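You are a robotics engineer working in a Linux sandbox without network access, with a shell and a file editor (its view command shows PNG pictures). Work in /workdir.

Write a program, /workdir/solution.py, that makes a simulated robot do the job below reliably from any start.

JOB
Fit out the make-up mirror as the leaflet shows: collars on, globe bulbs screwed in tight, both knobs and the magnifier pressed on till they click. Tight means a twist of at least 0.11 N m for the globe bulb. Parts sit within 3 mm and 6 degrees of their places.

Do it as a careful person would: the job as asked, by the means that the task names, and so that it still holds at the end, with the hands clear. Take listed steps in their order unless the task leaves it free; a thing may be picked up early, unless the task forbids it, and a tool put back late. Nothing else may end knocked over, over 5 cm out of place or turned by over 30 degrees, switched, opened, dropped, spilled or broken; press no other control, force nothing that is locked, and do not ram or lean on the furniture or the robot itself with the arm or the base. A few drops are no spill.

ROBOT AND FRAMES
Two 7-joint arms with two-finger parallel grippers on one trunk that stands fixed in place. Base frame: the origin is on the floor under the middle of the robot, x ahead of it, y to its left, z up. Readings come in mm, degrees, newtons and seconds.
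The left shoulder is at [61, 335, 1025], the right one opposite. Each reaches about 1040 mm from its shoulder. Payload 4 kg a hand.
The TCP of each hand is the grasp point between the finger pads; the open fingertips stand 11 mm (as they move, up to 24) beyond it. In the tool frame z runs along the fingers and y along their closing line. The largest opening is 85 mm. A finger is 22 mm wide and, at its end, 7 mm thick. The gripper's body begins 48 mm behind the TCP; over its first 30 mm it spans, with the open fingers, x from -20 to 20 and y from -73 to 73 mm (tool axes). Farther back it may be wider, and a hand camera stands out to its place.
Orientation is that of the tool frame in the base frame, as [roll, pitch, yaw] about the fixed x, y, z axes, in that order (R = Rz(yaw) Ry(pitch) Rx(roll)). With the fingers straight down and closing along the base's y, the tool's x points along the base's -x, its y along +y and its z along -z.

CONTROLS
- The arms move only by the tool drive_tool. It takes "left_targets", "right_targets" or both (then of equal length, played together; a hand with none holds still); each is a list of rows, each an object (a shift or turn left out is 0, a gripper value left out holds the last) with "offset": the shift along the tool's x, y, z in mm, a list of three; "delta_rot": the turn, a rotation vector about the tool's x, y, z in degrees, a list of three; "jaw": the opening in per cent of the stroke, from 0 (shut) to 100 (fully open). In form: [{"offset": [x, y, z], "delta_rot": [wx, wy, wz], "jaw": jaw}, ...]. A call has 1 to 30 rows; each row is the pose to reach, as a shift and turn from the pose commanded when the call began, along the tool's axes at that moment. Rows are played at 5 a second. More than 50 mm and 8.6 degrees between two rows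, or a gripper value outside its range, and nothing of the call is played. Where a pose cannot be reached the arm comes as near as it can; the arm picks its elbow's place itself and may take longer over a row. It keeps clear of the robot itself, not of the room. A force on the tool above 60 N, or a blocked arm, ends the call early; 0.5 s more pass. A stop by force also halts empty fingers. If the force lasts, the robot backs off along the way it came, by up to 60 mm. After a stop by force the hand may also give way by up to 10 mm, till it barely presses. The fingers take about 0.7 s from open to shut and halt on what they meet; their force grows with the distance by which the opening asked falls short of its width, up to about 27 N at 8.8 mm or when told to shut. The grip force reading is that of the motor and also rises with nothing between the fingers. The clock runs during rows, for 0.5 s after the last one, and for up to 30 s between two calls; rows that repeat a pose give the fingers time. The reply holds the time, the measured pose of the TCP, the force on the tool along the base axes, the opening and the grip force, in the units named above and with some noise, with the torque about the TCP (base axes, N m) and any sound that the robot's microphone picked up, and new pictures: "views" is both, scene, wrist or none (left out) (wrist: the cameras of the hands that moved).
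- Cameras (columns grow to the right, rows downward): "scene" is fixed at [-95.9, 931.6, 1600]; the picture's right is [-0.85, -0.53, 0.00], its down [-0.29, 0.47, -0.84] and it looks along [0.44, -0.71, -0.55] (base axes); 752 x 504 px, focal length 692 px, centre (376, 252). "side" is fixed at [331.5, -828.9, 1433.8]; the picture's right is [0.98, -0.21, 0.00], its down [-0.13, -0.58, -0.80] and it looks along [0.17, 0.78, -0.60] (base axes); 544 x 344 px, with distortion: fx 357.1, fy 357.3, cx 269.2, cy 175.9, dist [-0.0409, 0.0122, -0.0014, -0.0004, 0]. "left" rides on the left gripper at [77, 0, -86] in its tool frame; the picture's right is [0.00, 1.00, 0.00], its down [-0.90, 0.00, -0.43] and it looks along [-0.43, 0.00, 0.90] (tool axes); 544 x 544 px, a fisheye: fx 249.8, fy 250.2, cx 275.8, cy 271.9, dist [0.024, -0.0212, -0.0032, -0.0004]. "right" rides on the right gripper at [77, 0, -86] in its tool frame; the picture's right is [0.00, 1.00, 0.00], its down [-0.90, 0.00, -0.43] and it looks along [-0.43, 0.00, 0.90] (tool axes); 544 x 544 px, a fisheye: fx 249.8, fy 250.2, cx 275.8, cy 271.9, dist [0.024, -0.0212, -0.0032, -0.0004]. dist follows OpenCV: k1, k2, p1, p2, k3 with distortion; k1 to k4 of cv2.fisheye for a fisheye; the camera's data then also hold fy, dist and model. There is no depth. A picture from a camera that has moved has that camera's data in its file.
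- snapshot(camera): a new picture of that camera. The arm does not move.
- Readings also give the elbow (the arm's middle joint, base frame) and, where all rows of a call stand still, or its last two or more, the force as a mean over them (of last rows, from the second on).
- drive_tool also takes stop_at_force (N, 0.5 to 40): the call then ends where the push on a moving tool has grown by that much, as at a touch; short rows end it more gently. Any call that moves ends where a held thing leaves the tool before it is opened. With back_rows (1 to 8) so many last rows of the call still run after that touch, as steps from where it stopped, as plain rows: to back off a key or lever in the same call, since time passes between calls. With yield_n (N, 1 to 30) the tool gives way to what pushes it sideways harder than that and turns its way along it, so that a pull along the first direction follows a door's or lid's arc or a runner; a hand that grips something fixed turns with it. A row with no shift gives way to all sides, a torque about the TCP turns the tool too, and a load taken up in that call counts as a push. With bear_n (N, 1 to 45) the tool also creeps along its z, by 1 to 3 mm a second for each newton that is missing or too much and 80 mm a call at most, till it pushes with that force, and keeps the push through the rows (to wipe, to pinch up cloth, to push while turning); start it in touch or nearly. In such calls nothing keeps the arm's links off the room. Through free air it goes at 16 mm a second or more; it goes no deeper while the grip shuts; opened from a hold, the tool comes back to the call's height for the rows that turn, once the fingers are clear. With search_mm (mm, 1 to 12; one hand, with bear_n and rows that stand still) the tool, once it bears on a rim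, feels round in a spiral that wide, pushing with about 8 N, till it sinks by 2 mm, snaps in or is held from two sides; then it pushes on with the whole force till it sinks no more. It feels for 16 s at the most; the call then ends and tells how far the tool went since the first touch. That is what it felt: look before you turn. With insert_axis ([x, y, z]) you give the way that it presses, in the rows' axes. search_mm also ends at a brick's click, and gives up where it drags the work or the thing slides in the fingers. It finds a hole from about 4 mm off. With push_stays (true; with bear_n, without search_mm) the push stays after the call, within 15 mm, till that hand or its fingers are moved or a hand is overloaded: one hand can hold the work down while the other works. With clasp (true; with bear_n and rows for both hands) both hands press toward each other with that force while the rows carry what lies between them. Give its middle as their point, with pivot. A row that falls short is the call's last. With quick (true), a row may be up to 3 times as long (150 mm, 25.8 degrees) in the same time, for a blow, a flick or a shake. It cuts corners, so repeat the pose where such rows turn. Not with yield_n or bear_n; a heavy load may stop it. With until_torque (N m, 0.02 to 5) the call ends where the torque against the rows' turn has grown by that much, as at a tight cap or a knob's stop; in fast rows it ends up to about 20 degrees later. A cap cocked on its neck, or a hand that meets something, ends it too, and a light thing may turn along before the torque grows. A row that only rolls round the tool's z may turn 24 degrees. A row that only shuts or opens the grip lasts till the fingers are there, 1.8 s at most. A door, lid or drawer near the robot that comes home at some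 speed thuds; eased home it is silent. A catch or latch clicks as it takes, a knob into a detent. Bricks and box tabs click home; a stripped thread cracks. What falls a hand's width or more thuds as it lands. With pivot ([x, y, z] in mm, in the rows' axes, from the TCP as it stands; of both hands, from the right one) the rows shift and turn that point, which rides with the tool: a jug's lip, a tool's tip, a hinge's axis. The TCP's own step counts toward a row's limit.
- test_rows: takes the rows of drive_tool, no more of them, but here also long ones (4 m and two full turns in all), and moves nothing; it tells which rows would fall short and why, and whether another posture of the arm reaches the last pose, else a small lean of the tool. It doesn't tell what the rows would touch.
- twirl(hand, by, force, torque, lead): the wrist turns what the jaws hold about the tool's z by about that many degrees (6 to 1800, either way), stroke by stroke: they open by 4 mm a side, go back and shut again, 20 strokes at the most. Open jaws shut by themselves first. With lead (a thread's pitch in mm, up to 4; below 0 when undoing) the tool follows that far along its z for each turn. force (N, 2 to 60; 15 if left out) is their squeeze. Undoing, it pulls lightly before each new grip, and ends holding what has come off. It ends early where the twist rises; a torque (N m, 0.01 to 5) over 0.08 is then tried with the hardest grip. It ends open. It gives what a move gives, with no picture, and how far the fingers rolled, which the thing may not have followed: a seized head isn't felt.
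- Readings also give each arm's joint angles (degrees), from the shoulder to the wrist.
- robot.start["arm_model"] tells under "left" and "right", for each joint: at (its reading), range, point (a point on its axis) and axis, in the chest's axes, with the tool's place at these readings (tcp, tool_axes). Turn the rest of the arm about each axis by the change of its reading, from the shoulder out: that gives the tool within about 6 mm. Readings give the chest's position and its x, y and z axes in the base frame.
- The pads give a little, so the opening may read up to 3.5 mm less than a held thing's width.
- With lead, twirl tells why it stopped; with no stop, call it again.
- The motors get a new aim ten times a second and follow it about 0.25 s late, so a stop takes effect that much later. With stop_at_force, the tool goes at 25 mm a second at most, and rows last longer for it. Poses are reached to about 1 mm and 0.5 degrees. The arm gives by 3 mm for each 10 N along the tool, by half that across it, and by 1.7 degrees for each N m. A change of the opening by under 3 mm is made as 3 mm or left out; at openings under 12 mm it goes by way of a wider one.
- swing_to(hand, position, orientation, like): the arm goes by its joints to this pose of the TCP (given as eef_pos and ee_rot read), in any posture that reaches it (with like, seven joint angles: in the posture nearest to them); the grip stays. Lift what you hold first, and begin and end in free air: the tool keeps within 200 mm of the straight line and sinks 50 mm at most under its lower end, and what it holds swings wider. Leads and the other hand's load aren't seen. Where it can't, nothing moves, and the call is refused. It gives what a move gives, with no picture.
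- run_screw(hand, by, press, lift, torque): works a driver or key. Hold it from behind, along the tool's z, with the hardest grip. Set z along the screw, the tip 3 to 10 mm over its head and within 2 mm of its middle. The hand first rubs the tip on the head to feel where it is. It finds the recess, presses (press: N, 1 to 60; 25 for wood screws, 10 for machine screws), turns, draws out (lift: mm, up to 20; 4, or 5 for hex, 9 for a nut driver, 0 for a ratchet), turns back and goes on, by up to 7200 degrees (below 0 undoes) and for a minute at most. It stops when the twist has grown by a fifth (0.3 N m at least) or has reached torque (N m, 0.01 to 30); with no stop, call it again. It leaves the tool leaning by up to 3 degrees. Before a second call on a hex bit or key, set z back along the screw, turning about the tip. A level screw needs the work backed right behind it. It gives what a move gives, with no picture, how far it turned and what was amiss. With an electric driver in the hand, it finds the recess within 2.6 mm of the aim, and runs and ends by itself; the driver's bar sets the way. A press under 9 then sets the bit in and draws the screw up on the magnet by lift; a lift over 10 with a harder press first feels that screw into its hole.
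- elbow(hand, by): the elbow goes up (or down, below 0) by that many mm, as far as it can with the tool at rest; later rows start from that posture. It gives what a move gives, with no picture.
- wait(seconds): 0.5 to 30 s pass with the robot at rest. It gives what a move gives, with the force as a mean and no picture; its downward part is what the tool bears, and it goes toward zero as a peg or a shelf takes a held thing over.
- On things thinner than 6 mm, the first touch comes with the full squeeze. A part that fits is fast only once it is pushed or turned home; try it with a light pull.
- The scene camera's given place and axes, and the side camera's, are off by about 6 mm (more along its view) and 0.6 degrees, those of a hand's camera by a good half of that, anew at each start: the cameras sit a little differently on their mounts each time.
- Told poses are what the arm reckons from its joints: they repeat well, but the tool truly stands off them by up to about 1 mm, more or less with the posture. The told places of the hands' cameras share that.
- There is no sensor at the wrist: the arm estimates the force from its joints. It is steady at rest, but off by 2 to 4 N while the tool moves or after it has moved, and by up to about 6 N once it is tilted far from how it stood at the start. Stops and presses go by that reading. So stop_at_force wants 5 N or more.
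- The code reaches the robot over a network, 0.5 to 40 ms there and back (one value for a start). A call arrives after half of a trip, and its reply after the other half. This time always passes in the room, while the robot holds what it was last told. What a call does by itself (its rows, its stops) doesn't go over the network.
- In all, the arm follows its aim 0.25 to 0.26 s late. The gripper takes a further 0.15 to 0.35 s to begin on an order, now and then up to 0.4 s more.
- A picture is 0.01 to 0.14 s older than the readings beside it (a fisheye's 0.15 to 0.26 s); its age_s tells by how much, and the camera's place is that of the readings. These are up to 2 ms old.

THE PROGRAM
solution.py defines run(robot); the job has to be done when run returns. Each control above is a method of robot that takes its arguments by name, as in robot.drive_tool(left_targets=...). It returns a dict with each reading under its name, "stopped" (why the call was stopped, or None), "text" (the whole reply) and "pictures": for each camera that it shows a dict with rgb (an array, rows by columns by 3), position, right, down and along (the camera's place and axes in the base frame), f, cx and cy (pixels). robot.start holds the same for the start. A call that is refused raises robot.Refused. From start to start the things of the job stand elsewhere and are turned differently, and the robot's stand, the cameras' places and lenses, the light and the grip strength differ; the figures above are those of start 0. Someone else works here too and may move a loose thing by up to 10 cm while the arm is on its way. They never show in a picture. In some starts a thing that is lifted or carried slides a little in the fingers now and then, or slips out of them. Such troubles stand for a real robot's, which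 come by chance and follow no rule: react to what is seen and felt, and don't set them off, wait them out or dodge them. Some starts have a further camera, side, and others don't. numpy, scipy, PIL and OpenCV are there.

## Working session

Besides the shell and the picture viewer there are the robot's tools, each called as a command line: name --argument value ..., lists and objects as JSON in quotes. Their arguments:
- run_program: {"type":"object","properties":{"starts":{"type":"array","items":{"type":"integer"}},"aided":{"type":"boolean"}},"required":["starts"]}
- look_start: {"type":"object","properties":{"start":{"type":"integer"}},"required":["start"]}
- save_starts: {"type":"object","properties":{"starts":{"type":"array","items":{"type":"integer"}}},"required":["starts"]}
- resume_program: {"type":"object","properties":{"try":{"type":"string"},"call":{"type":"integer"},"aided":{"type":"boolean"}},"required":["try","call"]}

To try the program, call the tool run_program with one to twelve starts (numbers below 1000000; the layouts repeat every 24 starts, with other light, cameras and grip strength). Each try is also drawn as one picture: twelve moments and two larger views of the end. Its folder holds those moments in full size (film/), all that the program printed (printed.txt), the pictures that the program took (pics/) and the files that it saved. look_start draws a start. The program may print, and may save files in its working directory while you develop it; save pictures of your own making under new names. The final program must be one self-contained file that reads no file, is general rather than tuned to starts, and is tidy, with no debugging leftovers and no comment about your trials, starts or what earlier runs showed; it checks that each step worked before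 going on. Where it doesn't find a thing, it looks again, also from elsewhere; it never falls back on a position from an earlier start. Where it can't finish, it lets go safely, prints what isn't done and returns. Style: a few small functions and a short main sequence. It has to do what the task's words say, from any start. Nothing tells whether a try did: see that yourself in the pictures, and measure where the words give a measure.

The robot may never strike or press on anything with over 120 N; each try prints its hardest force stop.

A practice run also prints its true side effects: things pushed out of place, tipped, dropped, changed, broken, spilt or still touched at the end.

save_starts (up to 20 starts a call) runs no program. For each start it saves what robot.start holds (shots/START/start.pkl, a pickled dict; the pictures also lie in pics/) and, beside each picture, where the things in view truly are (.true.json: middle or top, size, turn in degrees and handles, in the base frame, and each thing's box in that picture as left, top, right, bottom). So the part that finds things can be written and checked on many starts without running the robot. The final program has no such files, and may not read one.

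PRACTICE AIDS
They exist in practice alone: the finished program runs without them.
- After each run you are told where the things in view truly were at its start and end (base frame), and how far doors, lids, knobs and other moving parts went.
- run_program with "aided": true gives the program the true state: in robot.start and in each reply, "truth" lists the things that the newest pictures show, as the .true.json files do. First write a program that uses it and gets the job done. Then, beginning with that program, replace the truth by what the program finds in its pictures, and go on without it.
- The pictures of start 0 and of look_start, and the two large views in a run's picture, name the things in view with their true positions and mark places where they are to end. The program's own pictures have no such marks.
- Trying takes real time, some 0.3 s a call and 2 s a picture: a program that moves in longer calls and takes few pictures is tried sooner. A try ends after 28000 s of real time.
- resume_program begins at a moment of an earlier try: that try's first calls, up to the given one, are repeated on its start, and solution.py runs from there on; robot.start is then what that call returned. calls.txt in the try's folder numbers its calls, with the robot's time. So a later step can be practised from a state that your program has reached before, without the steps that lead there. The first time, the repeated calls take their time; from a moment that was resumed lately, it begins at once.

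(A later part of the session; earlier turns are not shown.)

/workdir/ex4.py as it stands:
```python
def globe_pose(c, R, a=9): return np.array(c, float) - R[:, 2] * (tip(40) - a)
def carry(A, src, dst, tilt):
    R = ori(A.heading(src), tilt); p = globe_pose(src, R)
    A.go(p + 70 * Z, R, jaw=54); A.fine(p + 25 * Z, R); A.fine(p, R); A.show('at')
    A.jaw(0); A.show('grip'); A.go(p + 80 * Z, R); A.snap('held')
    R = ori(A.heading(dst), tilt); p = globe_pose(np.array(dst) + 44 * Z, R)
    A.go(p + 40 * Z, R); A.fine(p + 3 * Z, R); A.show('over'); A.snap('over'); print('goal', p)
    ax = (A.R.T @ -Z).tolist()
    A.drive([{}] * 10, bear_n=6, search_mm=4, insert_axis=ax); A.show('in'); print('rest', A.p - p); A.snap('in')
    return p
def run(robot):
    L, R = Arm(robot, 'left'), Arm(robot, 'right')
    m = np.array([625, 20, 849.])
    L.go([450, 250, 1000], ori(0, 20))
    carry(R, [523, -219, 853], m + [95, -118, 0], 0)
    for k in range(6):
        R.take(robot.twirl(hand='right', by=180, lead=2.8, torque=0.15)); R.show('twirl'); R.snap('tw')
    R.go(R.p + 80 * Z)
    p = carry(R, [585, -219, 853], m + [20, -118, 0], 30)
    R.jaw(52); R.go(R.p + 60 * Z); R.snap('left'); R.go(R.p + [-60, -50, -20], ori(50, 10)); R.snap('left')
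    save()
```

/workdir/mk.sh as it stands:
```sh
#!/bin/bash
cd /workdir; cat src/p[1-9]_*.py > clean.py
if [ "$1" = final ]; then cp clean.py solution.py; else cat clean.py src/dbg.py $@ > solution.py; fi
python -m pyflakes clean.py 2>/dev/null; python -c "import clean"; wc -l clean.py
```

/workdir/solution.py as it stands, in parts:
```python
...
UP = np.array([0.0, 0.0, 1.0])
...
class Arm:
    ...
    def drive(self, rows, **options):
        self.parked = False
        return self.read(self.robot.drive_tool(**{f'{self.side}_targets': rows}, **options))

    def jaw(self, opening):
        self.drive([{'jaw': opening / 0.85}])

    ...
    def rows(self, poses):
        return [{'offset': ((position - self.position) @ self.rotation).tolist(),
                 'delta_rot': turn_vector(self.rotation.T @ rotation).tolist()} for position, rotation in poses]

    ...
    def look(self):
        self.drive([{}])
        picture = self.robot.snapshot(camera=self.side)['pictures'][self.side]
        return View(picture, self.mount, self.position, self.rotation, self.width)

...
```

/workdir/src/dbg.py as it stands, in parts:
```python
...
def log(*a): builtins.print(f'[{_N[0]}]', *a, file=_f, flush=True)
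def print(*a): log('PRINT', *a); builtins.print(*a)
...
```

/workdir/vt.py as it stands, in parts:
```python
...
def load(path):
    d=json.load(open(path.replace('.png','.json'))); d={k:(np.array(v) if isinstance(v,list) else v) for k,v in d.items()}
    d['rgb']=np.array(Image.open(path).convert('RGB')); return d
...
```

```bash
cd /workdir && d=$(ls -d runs/* | tail -1); wc $d/out.txt; grep -v '    \. ' $d/out.txt | cut -c1-220 | head -150
```

```text
  2793  60455 274381 runs/013_start0/out.txt
[0] > find_mirror
[5] > calibrate_cameras
[19] > calibrate (, , ) [632.  24.   0.]
[19] < calibrate ([625.2  18.6  -0.5], [3.1 0.8 4.8 0.  0.  0.1])
[34] > calibrate (, , ) [625.2  18.6  -0.5]
[34] < calibrate ([625.1  19.4   0.2], [ 4.5  2.  -4.7 -0.3  0.1  0. ])
[34] > put_on <magnifier [527.2  19.2 843. ] tilt 0 az 0 s 0.00>
[34] > choose left <magnifier [527.2  19.2 843. ] tilt 0 az 0 s 0.00>
[34] > scan left [540.7 289.2 820. ]
[43] < scan 
      <knob [525.9 414.1 812.9] tilt 0 az 0 s 0.66> 
      <collar [515.  299.9 810.2] tilt 0 az 0 s 0.52> 
      <collar [516.4 235.  812.9] tilt 7 az 178 s 0.51> 
      <collar [580.3 300.  811.4] tilt 0 az 0 s 0.51> 
      <collar [580.7 234.3 811.1] tilt 0 az 0 s 0.49> 
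      <collar [651.4 314.2 811.6] tilt 0 az 0 s 0.48> 
      <collar [638.5 250.1 811.8] tilt 0 az 0 s 0.48> 
      <magnifier [581.5 369.9 816. ] tilt 9 az -116 s 0.43>
[43] > scan left [670.7 288.9 820. ]
[52]   refine with_axis stem pic [9, 10] <bulb [586.7 364.5 831.7] tilt 163 az 77 s 0.11> moved [0. 0. 0.] 1.8 truth-seen [  -0.9 -580.1   -2.2] tilt 0
[52] < scan 
      <knob [654.8 369.8 813.9] tilt 0 az 0 s 0.62> 
      <collar [579.7 234.5 812.5] tilt 7 az -11 s 0.57> 
      <magnifier [581.6 370.9 811.8] tilt 7 az -92 s 0.55> 
      <collar [638.9 250.2 812.9] tilt 0 az 0 s 0.52> 
      <collar [579.6 298.5 813.8] tilt 9 az 53 s 0.50> 
      <collar [650.8 314.  810.5] tilt 0 az 0 s 0.48> 
      <bulb [586.7 364.5 831.7] tilt 163 az 77 s 0.29>
[52] > scan left [581.6 370.9 811.8]
[61]   refine with_axis stem pic [11, 12] <bulb [574.8 240.8 823.1] tilt 149 az -89 s 0.20> moved [0. 0. 0.] 1.2 truth-seen [  10.3 -465.9    7.6] tilt 0
[61]   refine with_axis stem pic [11, 12] <bulb [576.8 374.4 842.4] tilt 21 az 35 s 0.13> moved [0. 0. 0.] 3.3 truth-seen [  11.8 -590.9    9.8] tilt 0
[61] < scan 
      <knob [525.7 413.4 813.9] tilt 0 az 0 s 0.63> 
      <collar [515.2 299.4 812. ] tilt 0 az 0 s 0.60> 
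      <knob [655.1 370.  814. ] tilt 0 az 0 s 0.55> 
      <magnifier [582.3 369.7 814.7] tilt 0 az 0 s 0.51> 
      <collar [651.9 313.4 811.2] tilt 0 az 0 s 0.47> 
      <collar [582.2 299.1 811. ] tilt 11 az -170 s 0.45> 
      <bulb [574.8 240.8 823.1] tilt 149 az -89 s 0.30> 
      <bulb [576.8 374.4 842.4] tilt 21 az 35 s 0.29> 
      <collar [638.9 250.2 812.9] tilt 0 az 0 s 0.52>
[61] < choose <magnifier [582.3 369.7 814.7] tilt 0 az 0 s 0.51>
[61] > pick left <magnifier [582.3 369.7 814.7] tilt 0 az 0 s 0.51> <grip tilt 10 w 52 c 0.1> ([581.3 370.1 832.3], R(lean 10 to -20 yaw -20))
[66]   refine pick  pic [13] <magnifier [582.  369.8 814.7] tilt 0 az 0 s 0.54> moved [-0.3  0.1  0. ] 0.0 truth-seen [-0.   0.2  0.3] tilt 0
[69] > insert left <magnifier [582.3 369.7 814.7] tilt 0 az 0 s 0.51> <magnifier [527.2  19.2 843. ] tilt 0 az 0 s 0.00> <grip tilt 10 w 52 c 0.1> ([526.2  19.8 860.6], R(lean 10 to -30 yaw -30))
[74]   refine insert  pic [14] <magnifier [526.9  20.  851.3] tilt 4 az 139 s 0.43> moved [-1.1  0.6 -1.3] 3.8 truth-seen [0.1 0.  0.7] tilt 0
[76] < insert (True, False)
[78] > seated left <magnifier [527.2  19.2 843. ] tilt 0 az 0 s 0.00>
[80]   refine seated  pic [15] <magnifier [526.3  20.3 843.7] tilt 2 az 138 s 0.52> moved [-0.8  1.1  0.7] 2.5 truth-seen [ 0.7 -0.3  1.3] tilt 0
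[80] < seated True
[80] < put_on True
[80] > put_on <knob [525.  -42.8 842. ] tilt 0 az 0 s 0.00>
[80] > choose left <knob [525.  -42.8 842. ] tilt 0 az 0 s 0.00>
[80] > scan left [655.1 370.  814. ]
[90] < scan 
      <knob [655.  369.6 814.8] tilt 0 az 0 s 0.61> 
      <collar [580.2 299.5 812.3] tilt 0 az 0 s 0.59> 
      <collar [639.9 247.3 809.2] tilt 12 az 136 s 0.46> 
      <collar [652.7 314.  812.6] tilt 9 az -163 s 0.45>
[90] < choose <knob [655.  369.6 814.8] tilt 0 az 0 s 0.61>
[90] > pick left <knob [655.  369.6 814.8] tilt 0 az 0 s 0.61> <grip tilt 10 w 23.0 c 0.1> ([653.2 369.6 835.8], R(lean 10 to 0 yaw 0))
[95]   refine pick  pic [18] <knob [655.2 369.6 814.8] tilt 0 az 0 s 0.68> moved [0.3 0.1 0. ] 0.0 truth-seen [-0.2  0.4 -0.8] tilt 0
[98] > insert left <knob [655.  369.6 814.8] tilt 0 az 0 s 0.61> <knob [525.  -42.8 842. ] tilt 0 az 0 s 0.00> <grip tilt 10 w 23.0 c 0.1> ([523.7 -41.7 863. ], R(lean 10 to -40 yaw -40))
[103]   refine insert  pic [19] <knob [525.7 -42.7 856.3] tilt 2 az 158 s 0.52> moved [ 0.3 -0.2  0.2] 2.5 truth-seen [ 0.3 -0.3 -0.3] tilt 0
[105] < insert (True, True)
[107] > seated left <knob [525.  -42.8 842. ] tilt 0 az 0 s 0.00>
[109]   refine seated  pic [20] <knob [525.  -42.3 841.9] tilt 2 az 157 s 0.74> moved [-0.1  0.5 -0.1] 1.8 truth-seen [0.  0.3 0.1] tilt 0
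[109] < seated True
[109] < put_on True
[109] > put_on <knob [525.3  81.2 842. ] tilt 0 az 0 s 0.00>
[109] > choose left <knob [525.3  81.2 842. ] tilt 0 az 0 s 0.00>
[109] > scan left [525.7 413.4 813.9]
[118] < scan 
      <knob [525.5 413.6 814.5] tilt 0 az 0 s 0.63> 
      <collar [580.1 299.9 812.6] tilt 0 az 0 s 0.48> 
      <collar [516.5 298.1 810.4] tilt 9 az 137 s 0.47>
[118] < choose <knob [525.5 413.6 814.5] tilt 0 az 0 s 0.63>
[118] > pick left <knob [525.5 413.6 814.5] tilt 0 az 0 s 0.63> <grip tilt 10 w 23.0 c 0.1> ([523.8 413.3 835.5], R(lean 10 to 10 yaw 10))
[123]   refine pick  pic [23] <knob [526.3 413.4 814.5] tilt 0 az 0 s 0.68> moved [ 0.8 -0.2  0. ] 0.0 truth-seen [-0.3  0.6 -0.5] tilt 0
[126] > insert left <knob [525.5 413.6 814.5] tilt 0 az 0 s 0.63> <knob [525.3  81.2 842. ] tilt 0 az 0 s 0.00> <grip tilt 10 w 23.0 c 0.1> ([524.   82.3 863. ], R(lean 10 to -40 yaw -40))
[131]   refine insert  pic [24] <knob [526.2  80.5 856.4] tilt 3 az -164 s 0.52> moved [ 0.5 -0.5  0.3] 3.1 truth-seen [-0.2  0.5 -0.4] tilt 2
[133] < insert (True, True)
[135] > seated left <knob [525.3  81.2 842. ] tilt 0 az 0 s 0.00>
[137]   refine seated  pic [25] <knob [524.7  81.8 841.7] tilt 2 az 146 s 0.72> moved [-0.6  0.6 -0.3] 2.2 truth-seen [0.3 0.2 0.3] tilt 0
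[137] < seated True
[137] < put_on True
[137] > put_on <collar [720.4 136.8 839.5] tilt 0 az 0 s 0.00>
[137] > choose left <collar [720.4 136.8 839.5] tilt 0 az 0 s 0.00>
[137] > scan left [639.9 247.3 809.2]
[146] < scan 
      <collar [580.  298.4 813.7] tilt 0 az 0 s 0.54> 
      <collar [580.4 235.1 815.6] tilt 8 az -86 s 0.48> 
      <collar [515.3 233.7 813.2] tilt 0 az 0 s 0.45> 
      <collar [650.7 313.2 812.5] tilt 0 az 0 s 0.43> 
      <collar [637.5 249.  813.8] tilt 0 az 0 s 0.43> 
      <collar [516.5 298.1 810.4] tilt 9 az 137 s 0.47>
[146] < choose <collar [637.5 249.  813.8] tilt 0 az 0 s 0.43>
[146] > pick left <collar [637.5 249.  813.8] tilt 0 az 0 s 0.43> <grip tilt 15 w 36 c 0.1> ([635.1 249.4 834.2], R(lean 15 to -10 yaw -10))
[151]   refine pick  pic [28] <collar [638.5 249.6 813.8] tilt 0 az 0 s 0.54> moved [1.  0.6 0. ] 0.0 truth-seen [-0.5  0.4 -2.8] tilt 0
[154] > insert left <collar [637.5 249.  813.8] tilt 0 az 0 s 0.43> <collar [720.4 136.8 839.5] tilt 0 az 0 s 0.00> <grip tilt 15 w 36 c 0.1> ([718.2 137.6 859.9], R(lean 15 to -20 yaw -20))
[159]   refine insert  pic [29] <collar [721.  136.1 858.3] tilt 4 az 51 s 0.41> moved [ 0.6 -0.4 -1.9] 3.6 truth-seen [-0.   0.9 -1.3] tilt 1
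[161] < insert (True, False)
[163] < TROUBLE put_on the left hand did not reach its pose
[163] PRINT collar the left hand did not reach its pose
[163] > recover
[165] > put_on <collar [720.4 136.8 839.5] tilt 0 az 0 s 0.00>
[165] > choose left <collar [720.4 136.8 839.5] tilt 0 az 0 s 0.00>
[165] > scan left [580.4 235.1 815.6]
[173] < scan 
      <collar [514.8 299.5 812.1] tilt 0 az 0 s 0.59> 
      <collar [515.2 235.8 814.2] tilt 9 az -78 s 0.50> 
      <collar [650.8 314.3 811.8] tilt 0 az 0 s 0.49> 
      <collar [580.1 234.8 811.2] tilt 0 az 0 s 0.48> 
      <collar [579.6 300.1 811.7] tilt 0 az 0 s 0.47>
[173] < choose <collar [580.1 234.8 811.2] tilt 0 az 0 s 0.48>
[173] > pick left <collar [580.1 234.8 811.2] tilt 0 az 0 s 0.48> <grip tilt 10 w 36 c 0.1> ([578.5 235.1 831.1], R(lean 10 to -10 yaw -10))
[178]   refine pick  pic [32] <collar [579.7 234.7 811.2] tilt 0 az 0 s 0.55> moved [-0.4 -0.1  0. ] 0.0 truth-seen [ 0.3  0.3 -0.2] tilt 0
[181] > insert left <collar [580.1 234.8 811.2] tilt 0 az 0 s 0.48> <collar [720.4 136.8 839.5] tilt 0 az 0 s 0.00> <grip tilt 10 w 36 c 0.1> ([718.9 137.3 859.4], R(lean 10 to -20 yaw -20))
[186]   refine insert  pic [33] <collar [720.5 136.9 860.8] tilt 2 az -22 s 0.39> moved [-0.3 -0.1  0.6] 1.9 truth-seen [ 0.5  0.1 -0.8] tilt 1
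[188] < insert (False, False)
[190] > seated left <collar [720.4 136.8 839.5] tilt 0 az 0 s 0.00>
[192]   refine seated  pic [34] <collar [717.  138.9 843.6] tilt 6 az -20 s 0.50> moved [-3.4  2.1  4.1] 5.8 truth-seen [ 3.  -1.9 -4.6] tilt 0
[192] < seated False
[192] < put_on True
[192] > put_on <collar [645.4 137.  839.5] tilt 0 az 0 s 0.00>
[192] > choose left <collar [645.4 137.  839.5] tilt 0 az 0 s 0.00>
[192] > scan left [515.2 235.8 814.2]
[203] < scan 
      <collar [579.9 300.1 811.6] tilt 0 az 0 s 0.50> 
      <collar [514.4 234.7 812.8] tilt 0 az 0 s 0.49> 
      <collar [514.7 300.2 811.2] tilt 0 az 0 s 0.49>
[203] < choose <collar [514.4 234.7 812.8] tilt 0 az 0 s 0.49>
[203] > pick left <collar [514.4 234.7 812.8] tilt 0 az 0 s 0.49> <grip tilt 10 w 36 c 0.1> ([512.9 235.  832.7], R(lean 10 to -10 yaw -10))
[208]   refine pick  pic [37] <collar [515.2 234.4 812.8] tilt 0 az 0 s 0.56> moved [ 0.8 -0.3  0. ] 0.0 truth-seen [-0.2  0.6 -1.8] tilt 0
[211] > insert left <collar [514.4 234.7 812.8] tilt 0 az 0 s 0.49> <collar [645.4 137.  839.5] tilt 0 az 0 s 0.00> <grip tilt 10 w 36 c 0.1> ([643.9 137.5 859.4], R(lean 10 to -20 yaw -20))
[216]   refine insert  pic [38] <collar [645.3 136.7 860.4] tilt 2 az -9 s 0.39> moved [ 0.3 -0.6  0.7] 1.9 truth-seen [-0.3  0.3 -1.4] tilt 0
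[218] < insert (True, False)
[220] > seated left <collar [645.4 137.  839.5] tilt 0 az 0 s 0.00>
[222]   refine seated  pic [39] <collar [644.1 137.7 838. ] tilt 3 az -59 s 0.59> moved [-1.3  0.7 -1.5] 3.0 truth-seen [ 0.9 -0.7  1. ] tilt 0
[222] < seated True
[222] < put_on True
[222] > put_on <collar [570.4 137.1 839.5] tilt 0 az 0 s 0.00>
[222] > choose left <collar [570.4 137.1 839.5] tilt 0 az 0 s 0.00>
[222] > scan left [579.9 300.1 811.6]
[232] < scan 
      <collar [580.  299.6 811.3] tilt 0 az 0 s 0.50> 
      <collar [651.6 313.9 810.9] tilt 0 az 0 s 0.48> 
      <collar [514.8 299.5 810.4] tilt 0 az 0 s 0.47>
[232] < choose <collar [580.  299.6 811.3] tilt 0 az 0 s 0.50>
[232] > pick left <collar [580.  299.6 811.3] tilt 0 az 0 s 0.50> <grip tilt 10 w 36 c 0.1> ([578.5 299.6 831.2], R(lean 10 to 0 yaw 0))
```

```bash
cd /workdir && d=runs/013_start0; sed -n '/^\[62\]/,/^\[79\]/p;/^\[147\]/,/^\[166\]/p' $d/out.txt | cut -c1-260; grep -n -B3 TROUBLE $d/out.txt | grep -v 'no loose' | cut -c1-240 | head -60
```

```text
[62]    . drive l 1  t 90.6 [467.2, 422.9, 934.9] w 64.5 F [-1.9  0.7  0.8] Mz -0.1 q [ -6  13  12 117 -10  36  20]
[63]    . drive l 5  t 92.1 [581.1, 369.1, 934.3] w 64.5 F [-2.3  1.9  0. ] Mz -0.03 q [-4 29  4 91 -8 52 32]
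[64]    . drive l 3  t 93.2 [581.0, 370.5, 877.6] w 64.5 F [-1.   0.8  0.8] Mz -0.06 q [ -4  33   5  96 -11  43  36]
[65]    . drive l 1  t 94.0 [581.1, 370.5, 877.9] w 64.5 F [-1.   0.9  0.8] Mz -0.06 q [ -4  33   5  96 -11  43  36]
[66]   refine pick  pic [13] <magnifier [582.  369.8 814.7] tilt 0 az 0 s 0.54> moved [-0.3  0.1  0. ] 0.0 truth-seen [-0.   0.2  0.3] tilt 0
[67]    . drive l 3 {'stop_at_force': 12} t 96.5 [580.9, 369.8, 832.2] w 64.5 F [0.1 0.3 1.2] Mz 0.01 q [ -4  37   4  99 -12  36  37]
[68]    . drive l 2  t 97.5 [581.9, 370.7, 832.2] w 64.5 F [0.1 0.5 0.9] Mz -0.03 q [ -5  37   4  98 -12  37  36]
[69]    . drive l 1  t 99.1 [581.8, 370.6, 832.4] w 52.1 F [0.2 0.3 0.8] Mz 0.04 q [ -4  37   4  98 -12  37  36]
[69] > insert left <magnifier [582.3 369.7 814.7] tilt 0 az 0 s 0.51> <magnifier [527.2  19.2 843. ] tilt 0 az 0 s 0.00> <grip tilt 10 w 52 c 0.1> ([526.2  19.8 860.6], R(lean 10 to -30 yaw -30))
[70]    . drive l 3  t 100.2 [581.3, 370.8, 893.2] w 52.1 F [-2.6  2.   0. ] Mz 0.04 q [ -4  32   5  94 -10  46  34]
[71]    . drive l 9  t 102.7 [525.2, 19.1, 892.9] w 52.1 F [-1.7  0.3 -0.2] Mz 0.04 q [38 35  6 88 -4 47  0]
[72]    . drive l 2  t 103.6 [527.1, 19.9, 870.1] w 52.1 F [-1.9  1.2 -0.1] Mz -0.08 q [38 37  6 89 -4 44  0]
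[73]    . drive l 1  t 104.3 [527.2, 20.0, 870.0] w 52.1 F [-1.9  1.2 -0.1] Mz -0.09 q [38 37  6 89 -4 44  0]
[74]   refine insert  pic [14] <magnifier [526.9  20.  851.3] tilt 4 az 139 s 0.43> moved [-1.1  0.6 -1.3] 3.8 truth-seen [0.1 0.  0.7] tilt 0
[75]    . drive l 2  t 105.3 [527.2, 20.0, 870.0] w 52.1 F [-1.9  1.2 -0.1] Mz -0.08 q [38 37  6 89 -4 44  0]
[76]    . drive l 10 {'bear_n': 28, 'search_mm': 4} t 113.7 [526.5, 20.1, 862.3] w 52.1 F [-1.7  1.5 -0.3] Mz -0.04 q [38 38  6 89 -4 44 -1] !! the left tool went since the first touch: [-0.7, 0.7, -2.8] stopped in row 10 (left hand): it sank and bears again, 
[76] < insert (True, False)
[77]    . drive l 1  t 114.8 [526.4, 20.1, 862.2] w 64.8 F [-1.9  1.3 -0.3] Mz -0.02 q [38 38  6 89 -4 44 -1]
[78]    . drive l 3  t 116.0 [526.4, 19.7, 907.0] w 64.8 F [0.5 0.7 0.7] Mz 0.08 q [38 35  6 86 -4 51 -1]
[78] > seated left <magnifier [527.2  19.2 843. ] tilt 0 az 0 s 0.00>
[79]    . drive l 1  t 116.7 [526.5, 19.7, 906.9] w 64.8 F [0.5 0.7 0.6] Mz 0.06 q [38 35  6 86 -4 51 -1]
[147]    . drive l 1  t 201.0 [539.1, 322.6, 934.8] w 48.0 F [-3.2  0.7  0.2] Mz 0.09 q [ 15  21  20 107 -16  40  23]
[148]    . drive l 4  t 202.5 [634.4, 248.7, 934.7] w 48.0 F [-2.7  2.2 -0.5] Mz -0.01 q [ 19  33  19  86 -16  49  14]
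[149]    . drive l 3  t 203.6 [635.7, 250.2, 879.4] w 48.0 F [-2.   1.1 -1. ] Mz -0.04 q [ 18  36  17  91 -18  40  17]
[150]    . drive l 1  t 204.3 [635.7, 250.2, 879.5] w 48.0 F [-1.9  1.1 -1. ] Mz -0.03 q [ 18  36  17  91 -18  40  17]
[151]   refine pick  pic [28] <collar [638.5 249.6 813.8] tilt 0 az 0 s 0.54> moved [1.  0.6 0. ] 0.0 truth-seen [-0.5  0.4 -2.8] tilt 0
[152]    . drive l 3 {'stop_at_force': 12} t 206.9 [635.1, 249.7, 833.5] w 48.0 F [-3.1  0.8  3.2] Mz 0.18 q [ 17  40  15  94 -19  33  18]
[153]    . drive l 2  t 207.8 [634.9, 248.6, 834.4] w 48.0 F [-2.3 -0.1  2.6] Mz 0.11 q [ 17  40  15  93 -19  34  17]
[154]    . drive l 1  t 209.4 [634.9, 248.8, 834.9] w 35.6 F [-2.4 -0.4  2.4] Mz 0.09 q [ 17  40  15  93 -19  34  17]
[154] > insert left <collar [637.5 249.  813.8] tilt 0 az 0 s 0.43> <collar [720.4 136.8 839.5] tilt 0 az 0 s 0.00> <grip tilt 15 w 36 c 0.1> ([718.2 137.6 859.9], R(lean 15 to -20 yaw -20))
[155]    . drive l 3  t 210.6 [634.8, 248.7, 879.9] w 35.6 F [-1.9  0.1 -0.8] Mz 0.01 q [ 19  37  18  91 -18  40  17]
[156]    . drive l 5  t 212.1 [718.1, 137.6, 878.8] w 35.6 F [-1.8 -0.3  0.9] Mz 0.17 q [ 23  49  16  64 -16  53  14]
[157]    . drive l 2  t 213.0 [718.2, 137.4, 880.6] w 35.6 F [-1.8 -0.5  0.5] Mz 0.17 q [ 23  49  15  65 -17  53  14]
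[158]    . drive l 1  t 213.7 [718.3, 137.6, 880.8] w 35.6 F [-1.8 -0.2  0.5] Mz 0.13 q [ 23  49  15  65 -17  53  14]
[159]   refine insert  pic [29] <collar [721.  136.1 858.3] tilt 4 az 51 s 0.41> moved [ 0.6 -0.4 -1.9] 3.6 truth-seen [-0.   0.9 -1.3] tilt 1
[160]    . drive l 2  t 214.7 [717.9, 138.4, 881.7] w 35.6 F [-1.6 -1.   0.1] Mz 0.22 q [ 23  49  15  65 -17  53  14]
[161]    . drive l 10 {'bear_n': 10, 'search_mm': 4} t 233.0 [717.5, 137.6, 860.5] w 34.7 F [0.1 1.8 7.7] Mz 0.0 q [ 23  50  15  68 -16  49  12] !! the left tool went since the first touch: [-0.3, -1.1, -2.3]
[161] < insert (True, False)
[162]    . drive l 1  t 234.5 [717.5, 137.6, 860.4] w 48.0 F [-1.2  0.5  0.7] Mz 0.03 q [ 23  50  15  68 -16  49  12]
[163]    . drive l 3  t 235.6 [715.4, 136.6, 899.1] w 48.0 F [-1.4  1.1  0.6] Mz 0.09 q [ 23  48  15  64 -15  55  11]
[163] < TROUBLE put_on the left hand did not reach its pose
[163] PRINT collar the left hand did not reach its pose
[163] > recover
[164]    . drive l 1  t 236.7 [715.4, 137.1, 898.1] w 60.1 F [-1.5  0.9  1. ] Mz 0.12 q [ 23  48  15  64 -15  55  11]
[165]    . drive l 3  t 237.8 [715.6, 137.3, 943.5] w 60.1 F [-0.8  0.5  0.6] Mz -0.09 q [ 23  45  16  60 -14  61  10]
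[165] > put_on <collar [720.4 136.8 839.5] tilt 0 az 0 s 0.00>
[165] > choose left <collar [720.4 136.8 839.5] tilt 0 az 0 s 0.00>
[165] > scan left [580.4 235.1 815.6]
[166]    . drive l 1  t 239.4 [715.5, 137.2, 943.6] w 85.2 F [-0.7  0.5  0.6] Mz -0.07 q [ 23  45  16  60 -14  61  10]
233-[161] < insert (True, False)
234-[162]    . drive l 1  t 234.5 [717.5, 137.6, 860.4] w 48.0 F [-1.2  0.5  0.7] Mz 0.03 q [ 23  50  15  68 -16  49  12]
235-[163]    . drive l 3  t 235.6 [715.4, 136.6, 899.1] w 48.0 F [-1.4  1.1  0.6] Mz 0.09 q [ 23  48  15  64 -15  55  11]
236:[163] < TROUBLE put_on the left hand did not reach its pose
--
381-[263]    . drive l 3  t 356.3 [645.5, 313.8, 877.4] w 48.0 F [-3.   0.8  0. ] Mz 0.01 q [ 12  32  14 107 -31  13  27]
382-[264]    . drive l 1  t 357.0 [645.5, 313.8, 877.4] w 48.0 F [-3.   0.8  0. ] Mz 0.01 q [ 12  32  14 107 -31  13  27]
383-[265]   refine pick  pic [47] <collar [655.  312.7 811.4] tilt 0 az 0 s -0.06> moved [ 4.2 -0.7  0. ] 0.0 truth-seen [-14.   67.3  -0.4] tilt 0
384:[265] < TROUBLE pick a collar is no longer where it was
385:[265] < TROUBLE put_on a collar is no longer where it was
--
400-[276]    . drive l 1  t 367.7 [537.1, 257.9, 935.1] w 84.9 F [-0.3  1.4  1. ] Mz -0.13 q [ 32  22  30 106 -16  40   8]
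401-[277] < scan 
402-      <collar [640.7 380.5 810.7] tilt 0 az 0 s 0.48>
403:[277] < TROUBLE choose a collar is no longer where it was
404:[277] < TROUBLE put_on a collar is no longer where it was
--
441-[303] < insert (True, False)
442-[304]    . drive l 1  t 415.6 [715.1, -95.9, 858.4] w 48.0 F [-3.9 -1.4  0.9] Mz 0.42 q [ 40  55  14  63 -17  32   8]
443-[305]    . drive l 3  t 416.7 [712.3, -93.1, 891.8] w 48.0 F [-2.1  0.7  0. ] Mz 0.05 q [ 40  53  15  61 -16  38   7]
444:[305] < TROUBLE put_on the left hand did not reach its pose
--
479-[331] < insert (False, False)
480-[332]    . drive l 1  t 463.9 [716.0, -96.7, 871.0] w 47.7 F [-1.7  1.6  1.7] Mz -0.12 q [ 41  55  18  62 -24  36  15]
481-[333]    . drive l 3  t 465.0 [710.7, -101.9, 906.3] w 47.7 F [-1.7  0.6  0.9] Mz 0.01 q [ 41  53  19  58 -23  43  14]
482:[333] < TROUBLE put_on the left hand did not reach its pose
--
619-      <bulb [ 584.6 -282.1  853.5] tilt 0 az 0 s 0.66> 
620-      <bulb [ 585.  -220.1  853.3] tilt 0 az 0 s 0.64> 
621-      <bulb [ 647.1 -220.6  853.4] tilt 0 az 0 s 0.63>
--
768-      <bulb [ 584.8 -219.9  853.3] tilt 0 az 0 s 0.62> 
769-      <bulb [ 584.5 -282.   853.7] tilt 0 az 0 s 0.62> 
770-      <bulb [ 646.9 -220.6  853.1] tilt 0 az 0 s 0.59>
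--
912-      <bulb [ 584.5 -282.2  853.6] tilt 0 az 0 s 0.65> 
913-      <bulb [ 584.9 -220.2  853.3] tilt 0 az 0 s 0.65> 
914-      <bulb [ 647.  -220.7  853.2] tilt 0 az 0 s 0.64>
--
1060-      <bulb [ 647.1 -220.4  853.1] tilt 0 az 0 s 0.63> 
1061-      <bulb [ 584.6 -282.   853.5] tilt 0 az 0 s 0.63> 
1062-      <bulb [ 584.9 -220.   853.4] tilt 0 az 0 s 0.62>
--
1204-      <bulb [ 584.7 -219.9  853.5] tilt 0 az 0 s 0.63> 
1205-      <bulb [ 584.4 -281.8  854.2] tilt 0 az 0 s 0.62> 
1206-      <bulb [ 646.7 -220.5  853.8] tilt 0 az 0 s 0.62>
--
1348-      <bulb [ 646.9 -220.7  853.5] tilt 0 az 0 s 0.64> 
1349-      <bulb [ 584.9 -220.2  853.4] tilt 0 az 0 s 0.63> 
1350-      <bulb [ 584.5 -282.2  853.7] tilt 0 az 0 s 0.62>
--
1490-      <bulb [ 584.6 -282.2  853.9] tilt 0 az 0 s 0.63> 
1491-      <bulb [ 584.9 -220.3  853.4] tilt 0 az 0 s 0.63> 
1492-      <bulb [ 647.  -220.7  853.6] tilt 0 az 0 s 0.60>
--
1634-      <bulb [ 584.9 -220.   853.2] tilt 0 az 0 s 0.62> 
1635-      <bulb [ 647.2 -220.4  852.8] tilt 0 az 0 s 0.61> 
1636-      <bulb [ 584.5 -282.   853.4] tilt 0 az 0 s 0.60>
--
1922-[1591] < insert (True, False)
```

View /workdir/runs/013_start0/film.png

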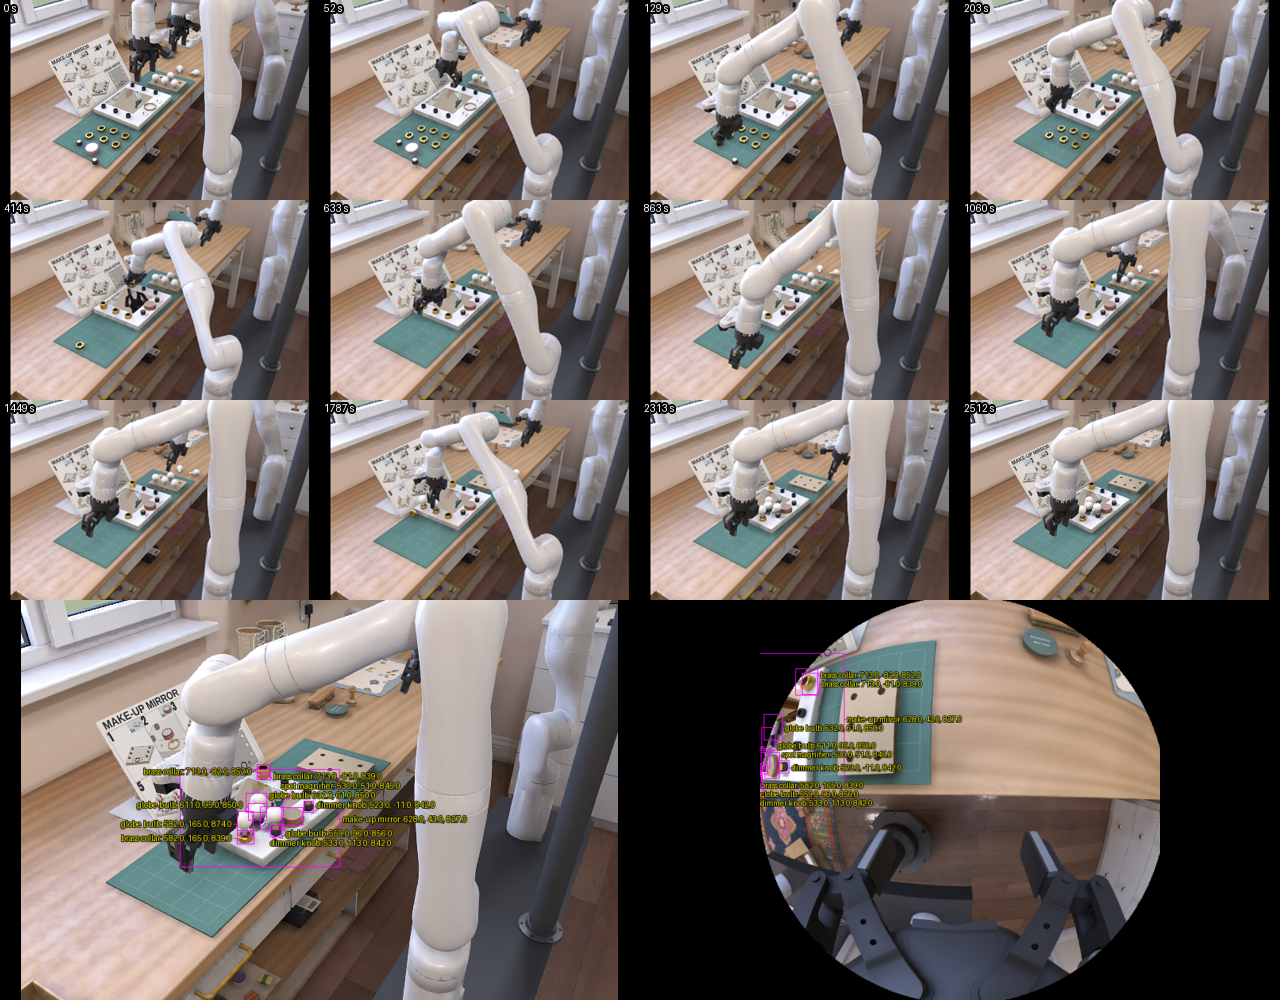

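```bash
cd /workdir && d=runs/013_start0; python - <<'E'
import pickle
L=pickle.load(open('runs/013_start0/log.pkl','rb')); last=None
for l in L:
    m=[(t['centre'],t['yaw']) for t in l['truth'] or [] if 'mirror' in t['name']]
    if m and m!=last: print(l['n'],m); last=m
E
grep -n -i -A4 'magn\|snap' runs/006_start0/out.txt | cut -c1-250 | head -40; grep -n 'def \|hold_pose\|bear_n' ex4.py | head -20
```

```text
5 [([625.0, 20.0, 827.0], -90.0)]
1461 [([626.0, 19.0, 827.0], -90.0)]
1566 [([625.0, 19.0, 827.0], -90.0)]
1620 [([628.0, 43.0, 827.0], -94.0)]
1:def globe_pose(c, R, a=9): return np.array(c, float) - R[:, 2] * (tip(40) - a)
2:def carry(A, src, dst, tilt):
9:    A.drive([{}] * 10, bear_n=6, search_mm=4, insert_axis=ax); A.show('in'); print('rest', A.p - p); A.snap('in')
11:def run(robot):grep: runs/006_start0/out.txt: No such file or directory
```

```bash
cd /workdir && d=runs/013_start0; awk -F'[][]' '$2>=1572 && $2<=1625' $d/out.txt | cut -c1-250
```

```text
[1572]    . drive r 1  t 1819.6 [428.6, -305.7, 972.3] w 85.2 F [-0.6 -4.6 -0.2] Mz 0.07 q [-30   6 -33 118   0  42  11]
[1574]    . drive r 4  t 1821.1 [400.1, -189.1, 972.5] w 85.2 F [-0.3 -0.9 -0.1] Mz -0.05 q [-12   6 -39 119  10  42 -20]
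[1575]    . drive r 1  t 1821.8 [400.1, -189.6, 972.6] w 85.2 F [-0.3 -0.8 -0.1] Mz -0.06 q [-12   6 -39 119  10  42 -19]
[1576] < scan 
[1576] < choose <bulb [ 522.8 -220.8  853.6] tilt 0 az 0 s 0.63>
[1576] > pick right <bulb [ 522.8 -220.8  853.6] tilt 0 az 0 s 0.63> <grip tilt 15 w 40 c 0.1> ([ 519.3 -221.4  866.5], R(lean 15 to 10 yaw 10))
[1577]    . drive r 1  t 1824.5 [400.1, -189.6, 972.5] w 52.4 F [-0.3 -0.8 -0.1] Mz -0.07 q [-12   6 -39 119  10  42 -19]
[1578]    . drive r 4  t 1825.8 [519.8, -221.2, 972.5] w 52.4 F [-0.8 -4.2 -1.1] Mz 0.12 q [-12  20 -35 102  19  48 -21]
[1579]    . drive r 3  t 1826.9 [519.4, -220.9, 911.3] w 52.4 F [ 0.6 -2.9 -0.5] Mz 0.12 q [ -9  25 -31 109  24  37 -26]
[1580]    . drive r 1  t 1827.7 [519.4, -221.1, 911.5] w 52.4 F [ 0.5 -3.  -0.6] Mz 0.13 q [ -9  25 -31 109  24  37 -26]
[1581]   refine pick  pic [298] <bulb [ 522.3 -219.8  853.6] tilt 0 az 0 s 0.61> moved [-0.4  0.9  0. ] 0.0 truth-seen [ 0.7  0.8 -0.6] tilt 0
[1582]    . drive r 3 {'stop_at_force': 12} t 1830.2 [519.2, -221.3, 866.9] w 52.4 F [ 0.4 -3.7 -1.1] Mz 0.17 q [ -5  29 -26 112  29  29 -30]
[1583]    . drive r 2  t 1831.1 [519.3, -221.3, 865.8] w 52.4 F [ 0.4 -2.3  0.5] Mz 0.1 q [ -4  29 -25 112  29  30 -31]
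[1584]    . drive r 1  t 1833.0 [519.2, -221.3, 865.9] w 39.1 F [ 0.4 -2.3  0.7] Mz 0.12 q [ -4  29 -25 112  29  30 -31]
[1584] > insert right <bulb [ 522.8 -220.8  853.6] tilt 0 az 0 s 0.63> <bulb [570.4 137.1 886. ] tilt 0 az 0 s 0.00> <grip tilt 15 w 40 c 0.1> ([567.8 134.9 898.9], R(lean 15 to 40 yaw 40))
[1585]    . drive r 3  t 1834.2 [519.1, -221.6, 918.3] w 39.1 F [ 1.3 -1.8 -0.5] Mz 0.04 q [-10  25 -32 108  25  39 -26]
[1586]    . drive r 9  t 1836.5 [566.7, 135.2, 918.4] w 39.1 F [-0.6 -3.7 -1.6] Mz -0.22 q [ 28  51 -34  60  32  61 -20]
[1587]    . drive r 2  t 1837.4 [568.2, 135.0, 910.2] w 39.1 F [ 0.9 -3.7 -2.6] Mz 0.05 q [ 28  52 -34  60  32  61 -21]
[1588]    . drive r 1  t 1838.1 [568.4, 134.7, 910.5] w 39.1 F [ 0.9 -3.8 -2.5] Mz 0.07 q [ 28  52 -34  60  32  61 -21]
[1589]   refine insert  pic [299] <bulb [570.6 136.2 897.1] tilt 0 az 40 s 0.23> moved [-0.3 -1.  -0.2] 0.0 truth-seen [ 0.4  1.9 -0.1] tilt 1
[1590]    . drive r 2  t 1839.1 [567.7, 135.8, 910.6] w 39.1 F [ 0.2 -2.3 -1.8] Mz -0.02 q [ 29  52 -34  60  32  61 -21]
[1591]    . drive r 10 {'bear_n': 8, 'search_mm': 4} t 1856.8 [568.1, 134.5, 898.9] w 38.8 F [-5.9 -7.8 13.1] Mz 0.08 q [ 30  52 -31  62  32  58 -22] !! the right tool went since the first touch: [-0.4, 0.0, -0.6]
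[1591] < insert (True, False)
[1592]    . drive r 1  t 1858.3 [568.1, 134.4, 898.8] w 52.4 F [-0.6 -3.   1.5] Mz 0.13 q [ 30  51 -31  62  32  58 -22]
[1593]    . drive r 3  t 1859.4 [569.3, 135.0, 934.8] w 52.4 F [ 0.  -2.5 -0.2] Mz -0.01 q [ 30  50 -31  58  31  64 -20]
[1593] < TROUBLE put_on the right hand did not reach its pose
[1593] PRINT bulb the right hand did not reach its pose
[1593] > recover
[1594]    . drive r 1  t 1860.5 [569.7, 134.8, 934.2] w 64.5 F [-0.6 -4.1 -1.3] Mz 0.08 q [ 30  50 -31  58  31  64 -20]
[1595]    . drive r 3  t 1861.6 [569.5, 134.8, 978.8] w 64.5 F [ 1.9 -3.1 -1.1] Mz 0.14 q [ 31  48 -32  52  29  70 -18]
[1595] > put_on <bulb [570.4 137.1 886. ] tilt 0 az 0 s 0.00>
[1595] > choose right <bulb [570.4 137.1 886. ] tilt 0 az 0 s 0.00>
[1595] > scan right [ 584.4 -283.2  853.6]
[1596]    . drive r 1  t 1862.9 [569.6, 134.7, 979.0] w 85.2 F [ 1.9 -3.1 -1.1] Mz 0.13 q [ 31  48 -32  52  29  70 -18]
[1597]    . drive r 10  t 1865.5 [467.6, -234.7, 978.8] w 85.2 F [-0.5 -3.1 -1.6] Mz 0.02 q [ -9  12 -28 111  12  45 -20]
[1598]    . drive r 2  t 1866.4 [466.5, -234.5, 973.3] w 85.2 F [ 0.9 -3.   0.1] Mz 0.04 q [ -9  12 -28 111  13  44 -20]
[1599]    . drive r 1  t 1867.1 [466.6, -234.4, 973.2] w 85.2 F [ 0.8 -3.   0.1] Mz 0.04 q [ -9  12 -28 111  13  44 -20]
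[1601]    . drive r 4  t 1868.5 [479.3, -353.7, 972.9] w 85.2 F [-0.1 -2.5 -1.8] Mz -0.09 q [-29  12 -28 111   5  43   5]
[1602]    . drive r 1  t 1869.2 [479.3, -353.7, 972.9] w 85.2 F [-0.1 -2.5 -1.8] Mz -0.11 q [-29  12 -28 111   5  43   4]
[1603] < scan 
[1603] < choose <bulb [ 584.7 -282.8  853.4] tilt 0 az 0 s 0.62>
[1603] > pick right <bulb [ 584.7 -282.8  853.4] tilt 0 az 0 s 0.62> <grip tilt 15 w 40 c 0.1> ([ 581.3 -283.4  866.3], R(lean 15 to 10 yaw 10))
[1604]    . drive r 1  t 1871.7 [479.2, -353.7, 972.9] w 52.4 F [-0.3 -4.6  0.9] Mz -0.03 q [-29  12 -28 112   5  43   5]
[1605]    . drive r 4  t 1873.1 [581.4, -283.3, 971.5] w 52.4 F [ 1.7 -2.5  0.3] Mz 0.03 q [-14  25 -26  93  14  50  -6]
[1606]    . drive r 3  t 1874.2 [581.4, -283.7, 911.6] w 52.4 F [ 0.  -2.4 -1.3] Mz -0.03 q [-12  30 -23  99  16  40  -8]
[1607]    . drive r 1  t 1874.9 [581.3, -283.8, 911.7] w 52.4 F [-0.1 -2.5 -1.3] Mz -0.03 q [-12  30 -23  99  16  40  -8]
[1608]   refine pick  pic [302] <bulb [ 584.5 -282.1  853.4] tilt 0 az 0 s 0.64> moved [-0.2  0.7  0. ] 0.0 truth-seen [ 0.5  1.1 -0.4] tilt 0
[1609]    . drive r 3 {'stop_at_force': 12} t 1877.5 [581.2, -283.3, 866.7] w 52.4 F [ 1.  -0.6  0.8] Mz 0.0 q [-10  33 -20 102  19  32 -11]
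[1610]    . drive r 2  t 1878.4 [581.2, -283.1, 866.9] w 52.4 F [-0.2 -3.2 -1.3] Mz -0.04 q [ -9  33 -20 102  19  32 -11]
[1611]    . drive r 1  t 1880.2 [581.4, -283.0, 866.9] w 39.1 F [ 1.8 -4.1 -0.1] Mz 0.03 q [ -9  33 -20 102  19  32 -11]
[1611] > insert right <bulb [ 584.7 -282.8  853.4] tilt 0 az 0 s 0.62> <bulb [570.4 137.1 886. ] tilt 0 az 0 s 0.00> <grip tilt 15 w 40 c 0.1> ([567.8 134.9 898.9], R(lean 15 to 40 yaw 40))
[1612]    . drive r 2  t 1881.2 [582.2, -283.2, 909.4] w 39.1 F [ 0.4 -3.  -1.1] Mz 0.01 q [-11  29 -22  99  16  39  -9]
[1613]    . drive r 11  t 1883.9 [564.0, 129.4, 909.9] w 39.1 F [ -5.2 -14.1  -0.2] Mz 0.07 q [ 31  50 -27  61  26  60 -17]
[1613] < TROUBLE insert the right hand did not reach its pose
[1613] < TROUBLE put_on the right hand did not reach its pose
[1613] PRINT bulb the right hand did not reach its pose
[1613] > recover
[1614]    . drive r 1  t 1885.8 [563.7, 129.5, 909.8] w 51.1 F [-0.3 -0.7  0.3] Mz -0.02 q [ 31  50 -27  61  26  60 -17]
[1615]    . drive r 3  t 1886.9 [565.4, 134.2, 956.2] w 51.1 F [ 0.3 -3.8 -0.3] Mz 0.1 q [ 31  48 -27  56  24  65 -15]
[1615] > put_on <bulb [570.4 137.1 886. ] tilt 0 az 0 s 0.00>
[1615] > choose right <bulb [570.4 137.1 886. ] tilt 0 az 0 s 0.00>
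[1615] > scan right [ 539.6 -250.8  820. ]
[1616]    . drive r 1  t 1888.3 [565.5, 134.2, 956.2] w 85.2 F [ 0.3 -3.8 -0.3] Mz 0.11 q [ 31  48 -27  56  24  65 -15]
[1617]    . drive r 10  t 1890.8 [418.6, -211.9, 956.0] w 85.2 F [ 1.3 -2.4 -1.1] Mz -0.05 q [  1   7 -21 120   9  39 -18]
[1618]    . drive r 2  t 1891.8 [419.7, -210.0, 939.4] w 85.2 F [-0.2 -3.1  0.5] Mz 0.12 q [  2   9 -21 121  11  36 -20]
[1619]    . drive r 1  t 1892.5 [419.7, -210.1, 939.6] w 85.2 F [-0.3 -3.1  0.5] Mz 0.15 q [  2   9 -21 121  11  36 -20]
[1621]    . drive r 4  t 1893.9 [440.3, -329.7, 939.6] w 85.2 F [-0.4 -3.4 -0.2] Mz 0.17 q [-18   9 -17 121   0  35  12]
[1622]    . drive r 2  t 1894.8 [440.4, -329.8, 939.7] w 85.2 F [-0.3 -3.4 -0.2] Mz 0.16 q [-18   9 -17 121   0  35  12]
[1623]    . drive r 1  t 1895.5 [440.4, -329.7, 939.6] w 85.2 F [-0.3 -3.4 -0.2] Mz 0.18 q [-18   9 -17 121   0  35  12]
[1624] < scan
[1624] > scan right [ 669.6 -251.1  820. ]
[1625]    . drive r 1  t 1897.0 [440.4, -329.7, 939.7] w 85.2 F [-0.4 -3.4 -0.2] Mz 0.18 q [-18   9 -17 121   0  35  12]
```

```bash
cd /workdir && head -30 runs/006_start0/printed.txt | cut -c1-260; grep -n 'bear_n\|hold_pose' runs/006_start0/solution.py; cat > src/x1.py <<'E'
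def _run(robot):
    a = Arm(robot, 'left')
    down = lambda: (-UP @ a.rotation).tolist()
    a.drive([{}] * 15, bear_n=28, insert_axis=down())
    a.drive([{}] * 2)
    a.drive([{}] * 15, bear_n=35, insert_axis=down())
    a.jaw(64)
    for k in range(3): a.drive(a.rows([(a.position + 5 * UP, a.rotation)] * 3))
    a.look()
    log([t for t in _T[0] if 'magn' in t['name']])
E
./mk.sh src/x1.py
```

```text
at left t 18.1 p [578.8 369.4 835.6] rot [-179.9, -25.1, 3.8] w 68.5 F [-0.9  1.5  0.2] M [-0.18, -0.12, 0.0] q [ -1.8  31.8   3.9 116.1 -17.6   7.4  17.7] stop None
grip left t 19.9 p [578.7 369.9 836.1] rot [180.0, -24.7, 3.9] w 52.1 F [-0.8  0.7  0. ] M [0.0, -0.33, -0.02] q [ -1.9  31.7   3.9 115.8 -17.5   8.1  17.8] stop None
over left t 25.5 p [526.6  21.6 870.7] rot [180.0, -24.7, -34.1] w 52.1 F [-1.4  1.   0. ] M [-0.24, -0.21, 0.11] q [ 35.5  31.2   3.5 106.6  -7.4  17.7   7.7] stop None
goal [526.4  21.7 862.2]
in left t 29.2 p [524.3  21.6 864.4] rot [180.0, -25.3, -33.1] w 51.5 F [0.7 1.4 0.5] M [-0.26, -0.24, -0.01] q [ 36.3  31.6   4.  107.9  -7.6  15.4   6.6] stop stopped in row 10 (left hand): it sank and bears again, or is held from two sides; the commanded po
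     > the left tool went since the first touch: [-1.5, 0.3, -5.0]
     > heard: snap
     > stopped in row 10 (left hand): it sank and bears again, or is held from two sides; the commanded pose is now the measured one
rest [-2.1 -0.1  2.2]
open left t 30.4 p [524.3  21.6 864.3] rot [180.0, -25.3, -33.1] w 66.7 F [-0.1  1.4  0.9] M [-0.26, -0.22, 0.0] q [ 36.3  31.6   4.  107.9  -7.6  15.3   6.6] stop None
at left t 39.5 p [650.1 370.4 834.1] rot [179.8, -24.8, 3.4] w 38.8 F [-0.4  0.1 -0.8] M [-0.02, -0.11, 0.06] q [ -0.5  38.    5.7 102.1 -15.3  15.6  14.8] stop None
grip left t 40.8 p [650.  370.5 834.1] rot [179.8, -24.8, 3.4] w 0.0 F [-0.4  0.1 -0.9] M [-0.03, -0.1, 0.05] q [ -0.5  38.    5.7 102.1 -15.3  15.6  14.8] stop None
over left t 45.2 p [524.9  84.  873.4] rot [179.9, -25.2, -28.3] w 0.0 F [-1.7 -0.1 -0.6] M [-0.09, -0.39, 0.11] q [ 29.5  27.7   2.9 113.2  -7.8  14.1   8.2] stop None
goal [525.   84.2 860.3]
in left t 62.5 p [520.8  87.5 866.6] rot [179.7, -25.4, -28.3] w 0.0 F [-3.2 -1.9  8.4] M [-0.02, -0.2, 0.11] q [ 28.2  28.    1.6 114.7  -7.8  12.    8.7] stop None
     > the left tool went since the first touch: [-4.2, 3.7, -2.0]
rest [-4.2  3.3  6.3]
open left t 64.2 p [521.1  87.4 866.5] rot [179.7, -25.3, -28.3] w 36.9 F [-0.4  0.9  0.4] M [-0.21, -0.18, 0.07] q [ 28.3  28.    1.7 114.6  -7.8  12.1   8.6] stop None
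at left t 71.8 p [517.4 412.6 833.7] rot [180.0, -44.9, 9.6] w 40.0 F [-2.   1.9  0. ] M [-0.31, -0.29, -0.3] q [ -9.6  35.5   2.1 144.2   2.9 -44.7  -1.7] stop None
grip left t 73.2 p [517.5 412.6 832.8] rot [180.0, -44.9, 9.6] w 23.6 F [-2.   2.   0.2] M [-0.36, -0.31, -0.36] q [ -9.6  35.7   2.1 144.2   2.9 -44.9  -1.7] stop None
over left t 79.0 p [524.  -36.  872.6] rot [179.9, -45.1, -38.7] w 23.6 F [-2.2  0.8  1. ] M [-0.03, -0.24, 0.04] q [ 31.7  34.4  -8.2 120.1  -8.8 -19.7  11.8] stop None
goal [523.4 -36.3 858.7]
in left t 84.9 p [517.9 -36.  860.1] rot [179.3, -46.9, -38.5] w 23.6 F [-2.5  0.2  1.5] M [-0.04, -0.24, 0.16] q [ 30.8  36.7  -9.6 122.7  -7.3 -26.2  10.7] stop stopped in row 10 (left hand): it sank and bears again, or is held from two sides; the commanded 
     > the left tool went since the first touch: [-6.1, 0.4, -9.4]
     > heard: snap
     > stopped in row 10 (left hand): it sank and bears again, or is held from two sides; the commanded pose is now the measured one
rest [-5.5  0.3  1.4]
open left t 86.0 p [517.9 -36.  860. ] rot [179.3, -46.9, -38.5] w 36.9 F [-3.1  0.6  1.4] M [-0.09, -0.24, 0.09] q [ 30.8  36.7  -9.6 122.7  -7.3 -26.2  10.7] stop None
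at left t 92.6 p [506.6 236.9 830.9] rot [-179.9, -44.9, -12.5] w 52.1 F [-2.6  1.3  1.1] M [-0.18, -0.12, -0.03] q [-15.3  43.1 -36.4 144.8 -22.1 -51.6  31.2] stop None
grip left t 94.4 p [506.7 236.7 831.7] rot [-179.9, -44.9, -12.5] w 35.3 F [-1.7  1.2  0.2] M [-0.28, 0.06, -0.16] q [-15.3  42.9 -36.4 144.8 -22.1 -51.4  31.2] stop None
62:def hold_pose(foot, R, tilt, w, c):
67:    R = ori(L.heading(src), tilt); p = hold_pose(src, R, tilt, w, c)
70:    R = ori(L.heading(dst), tilt); p = hold_pose(dst, R, tilt, w, c) + [*err, 0]
73:    L.drive([{}] * 10, bear_n=press, search_mm=4, insert_axis=ax); L.show('in'); print('rest', L.p - p); L.snap('in')
731 clean.py
```

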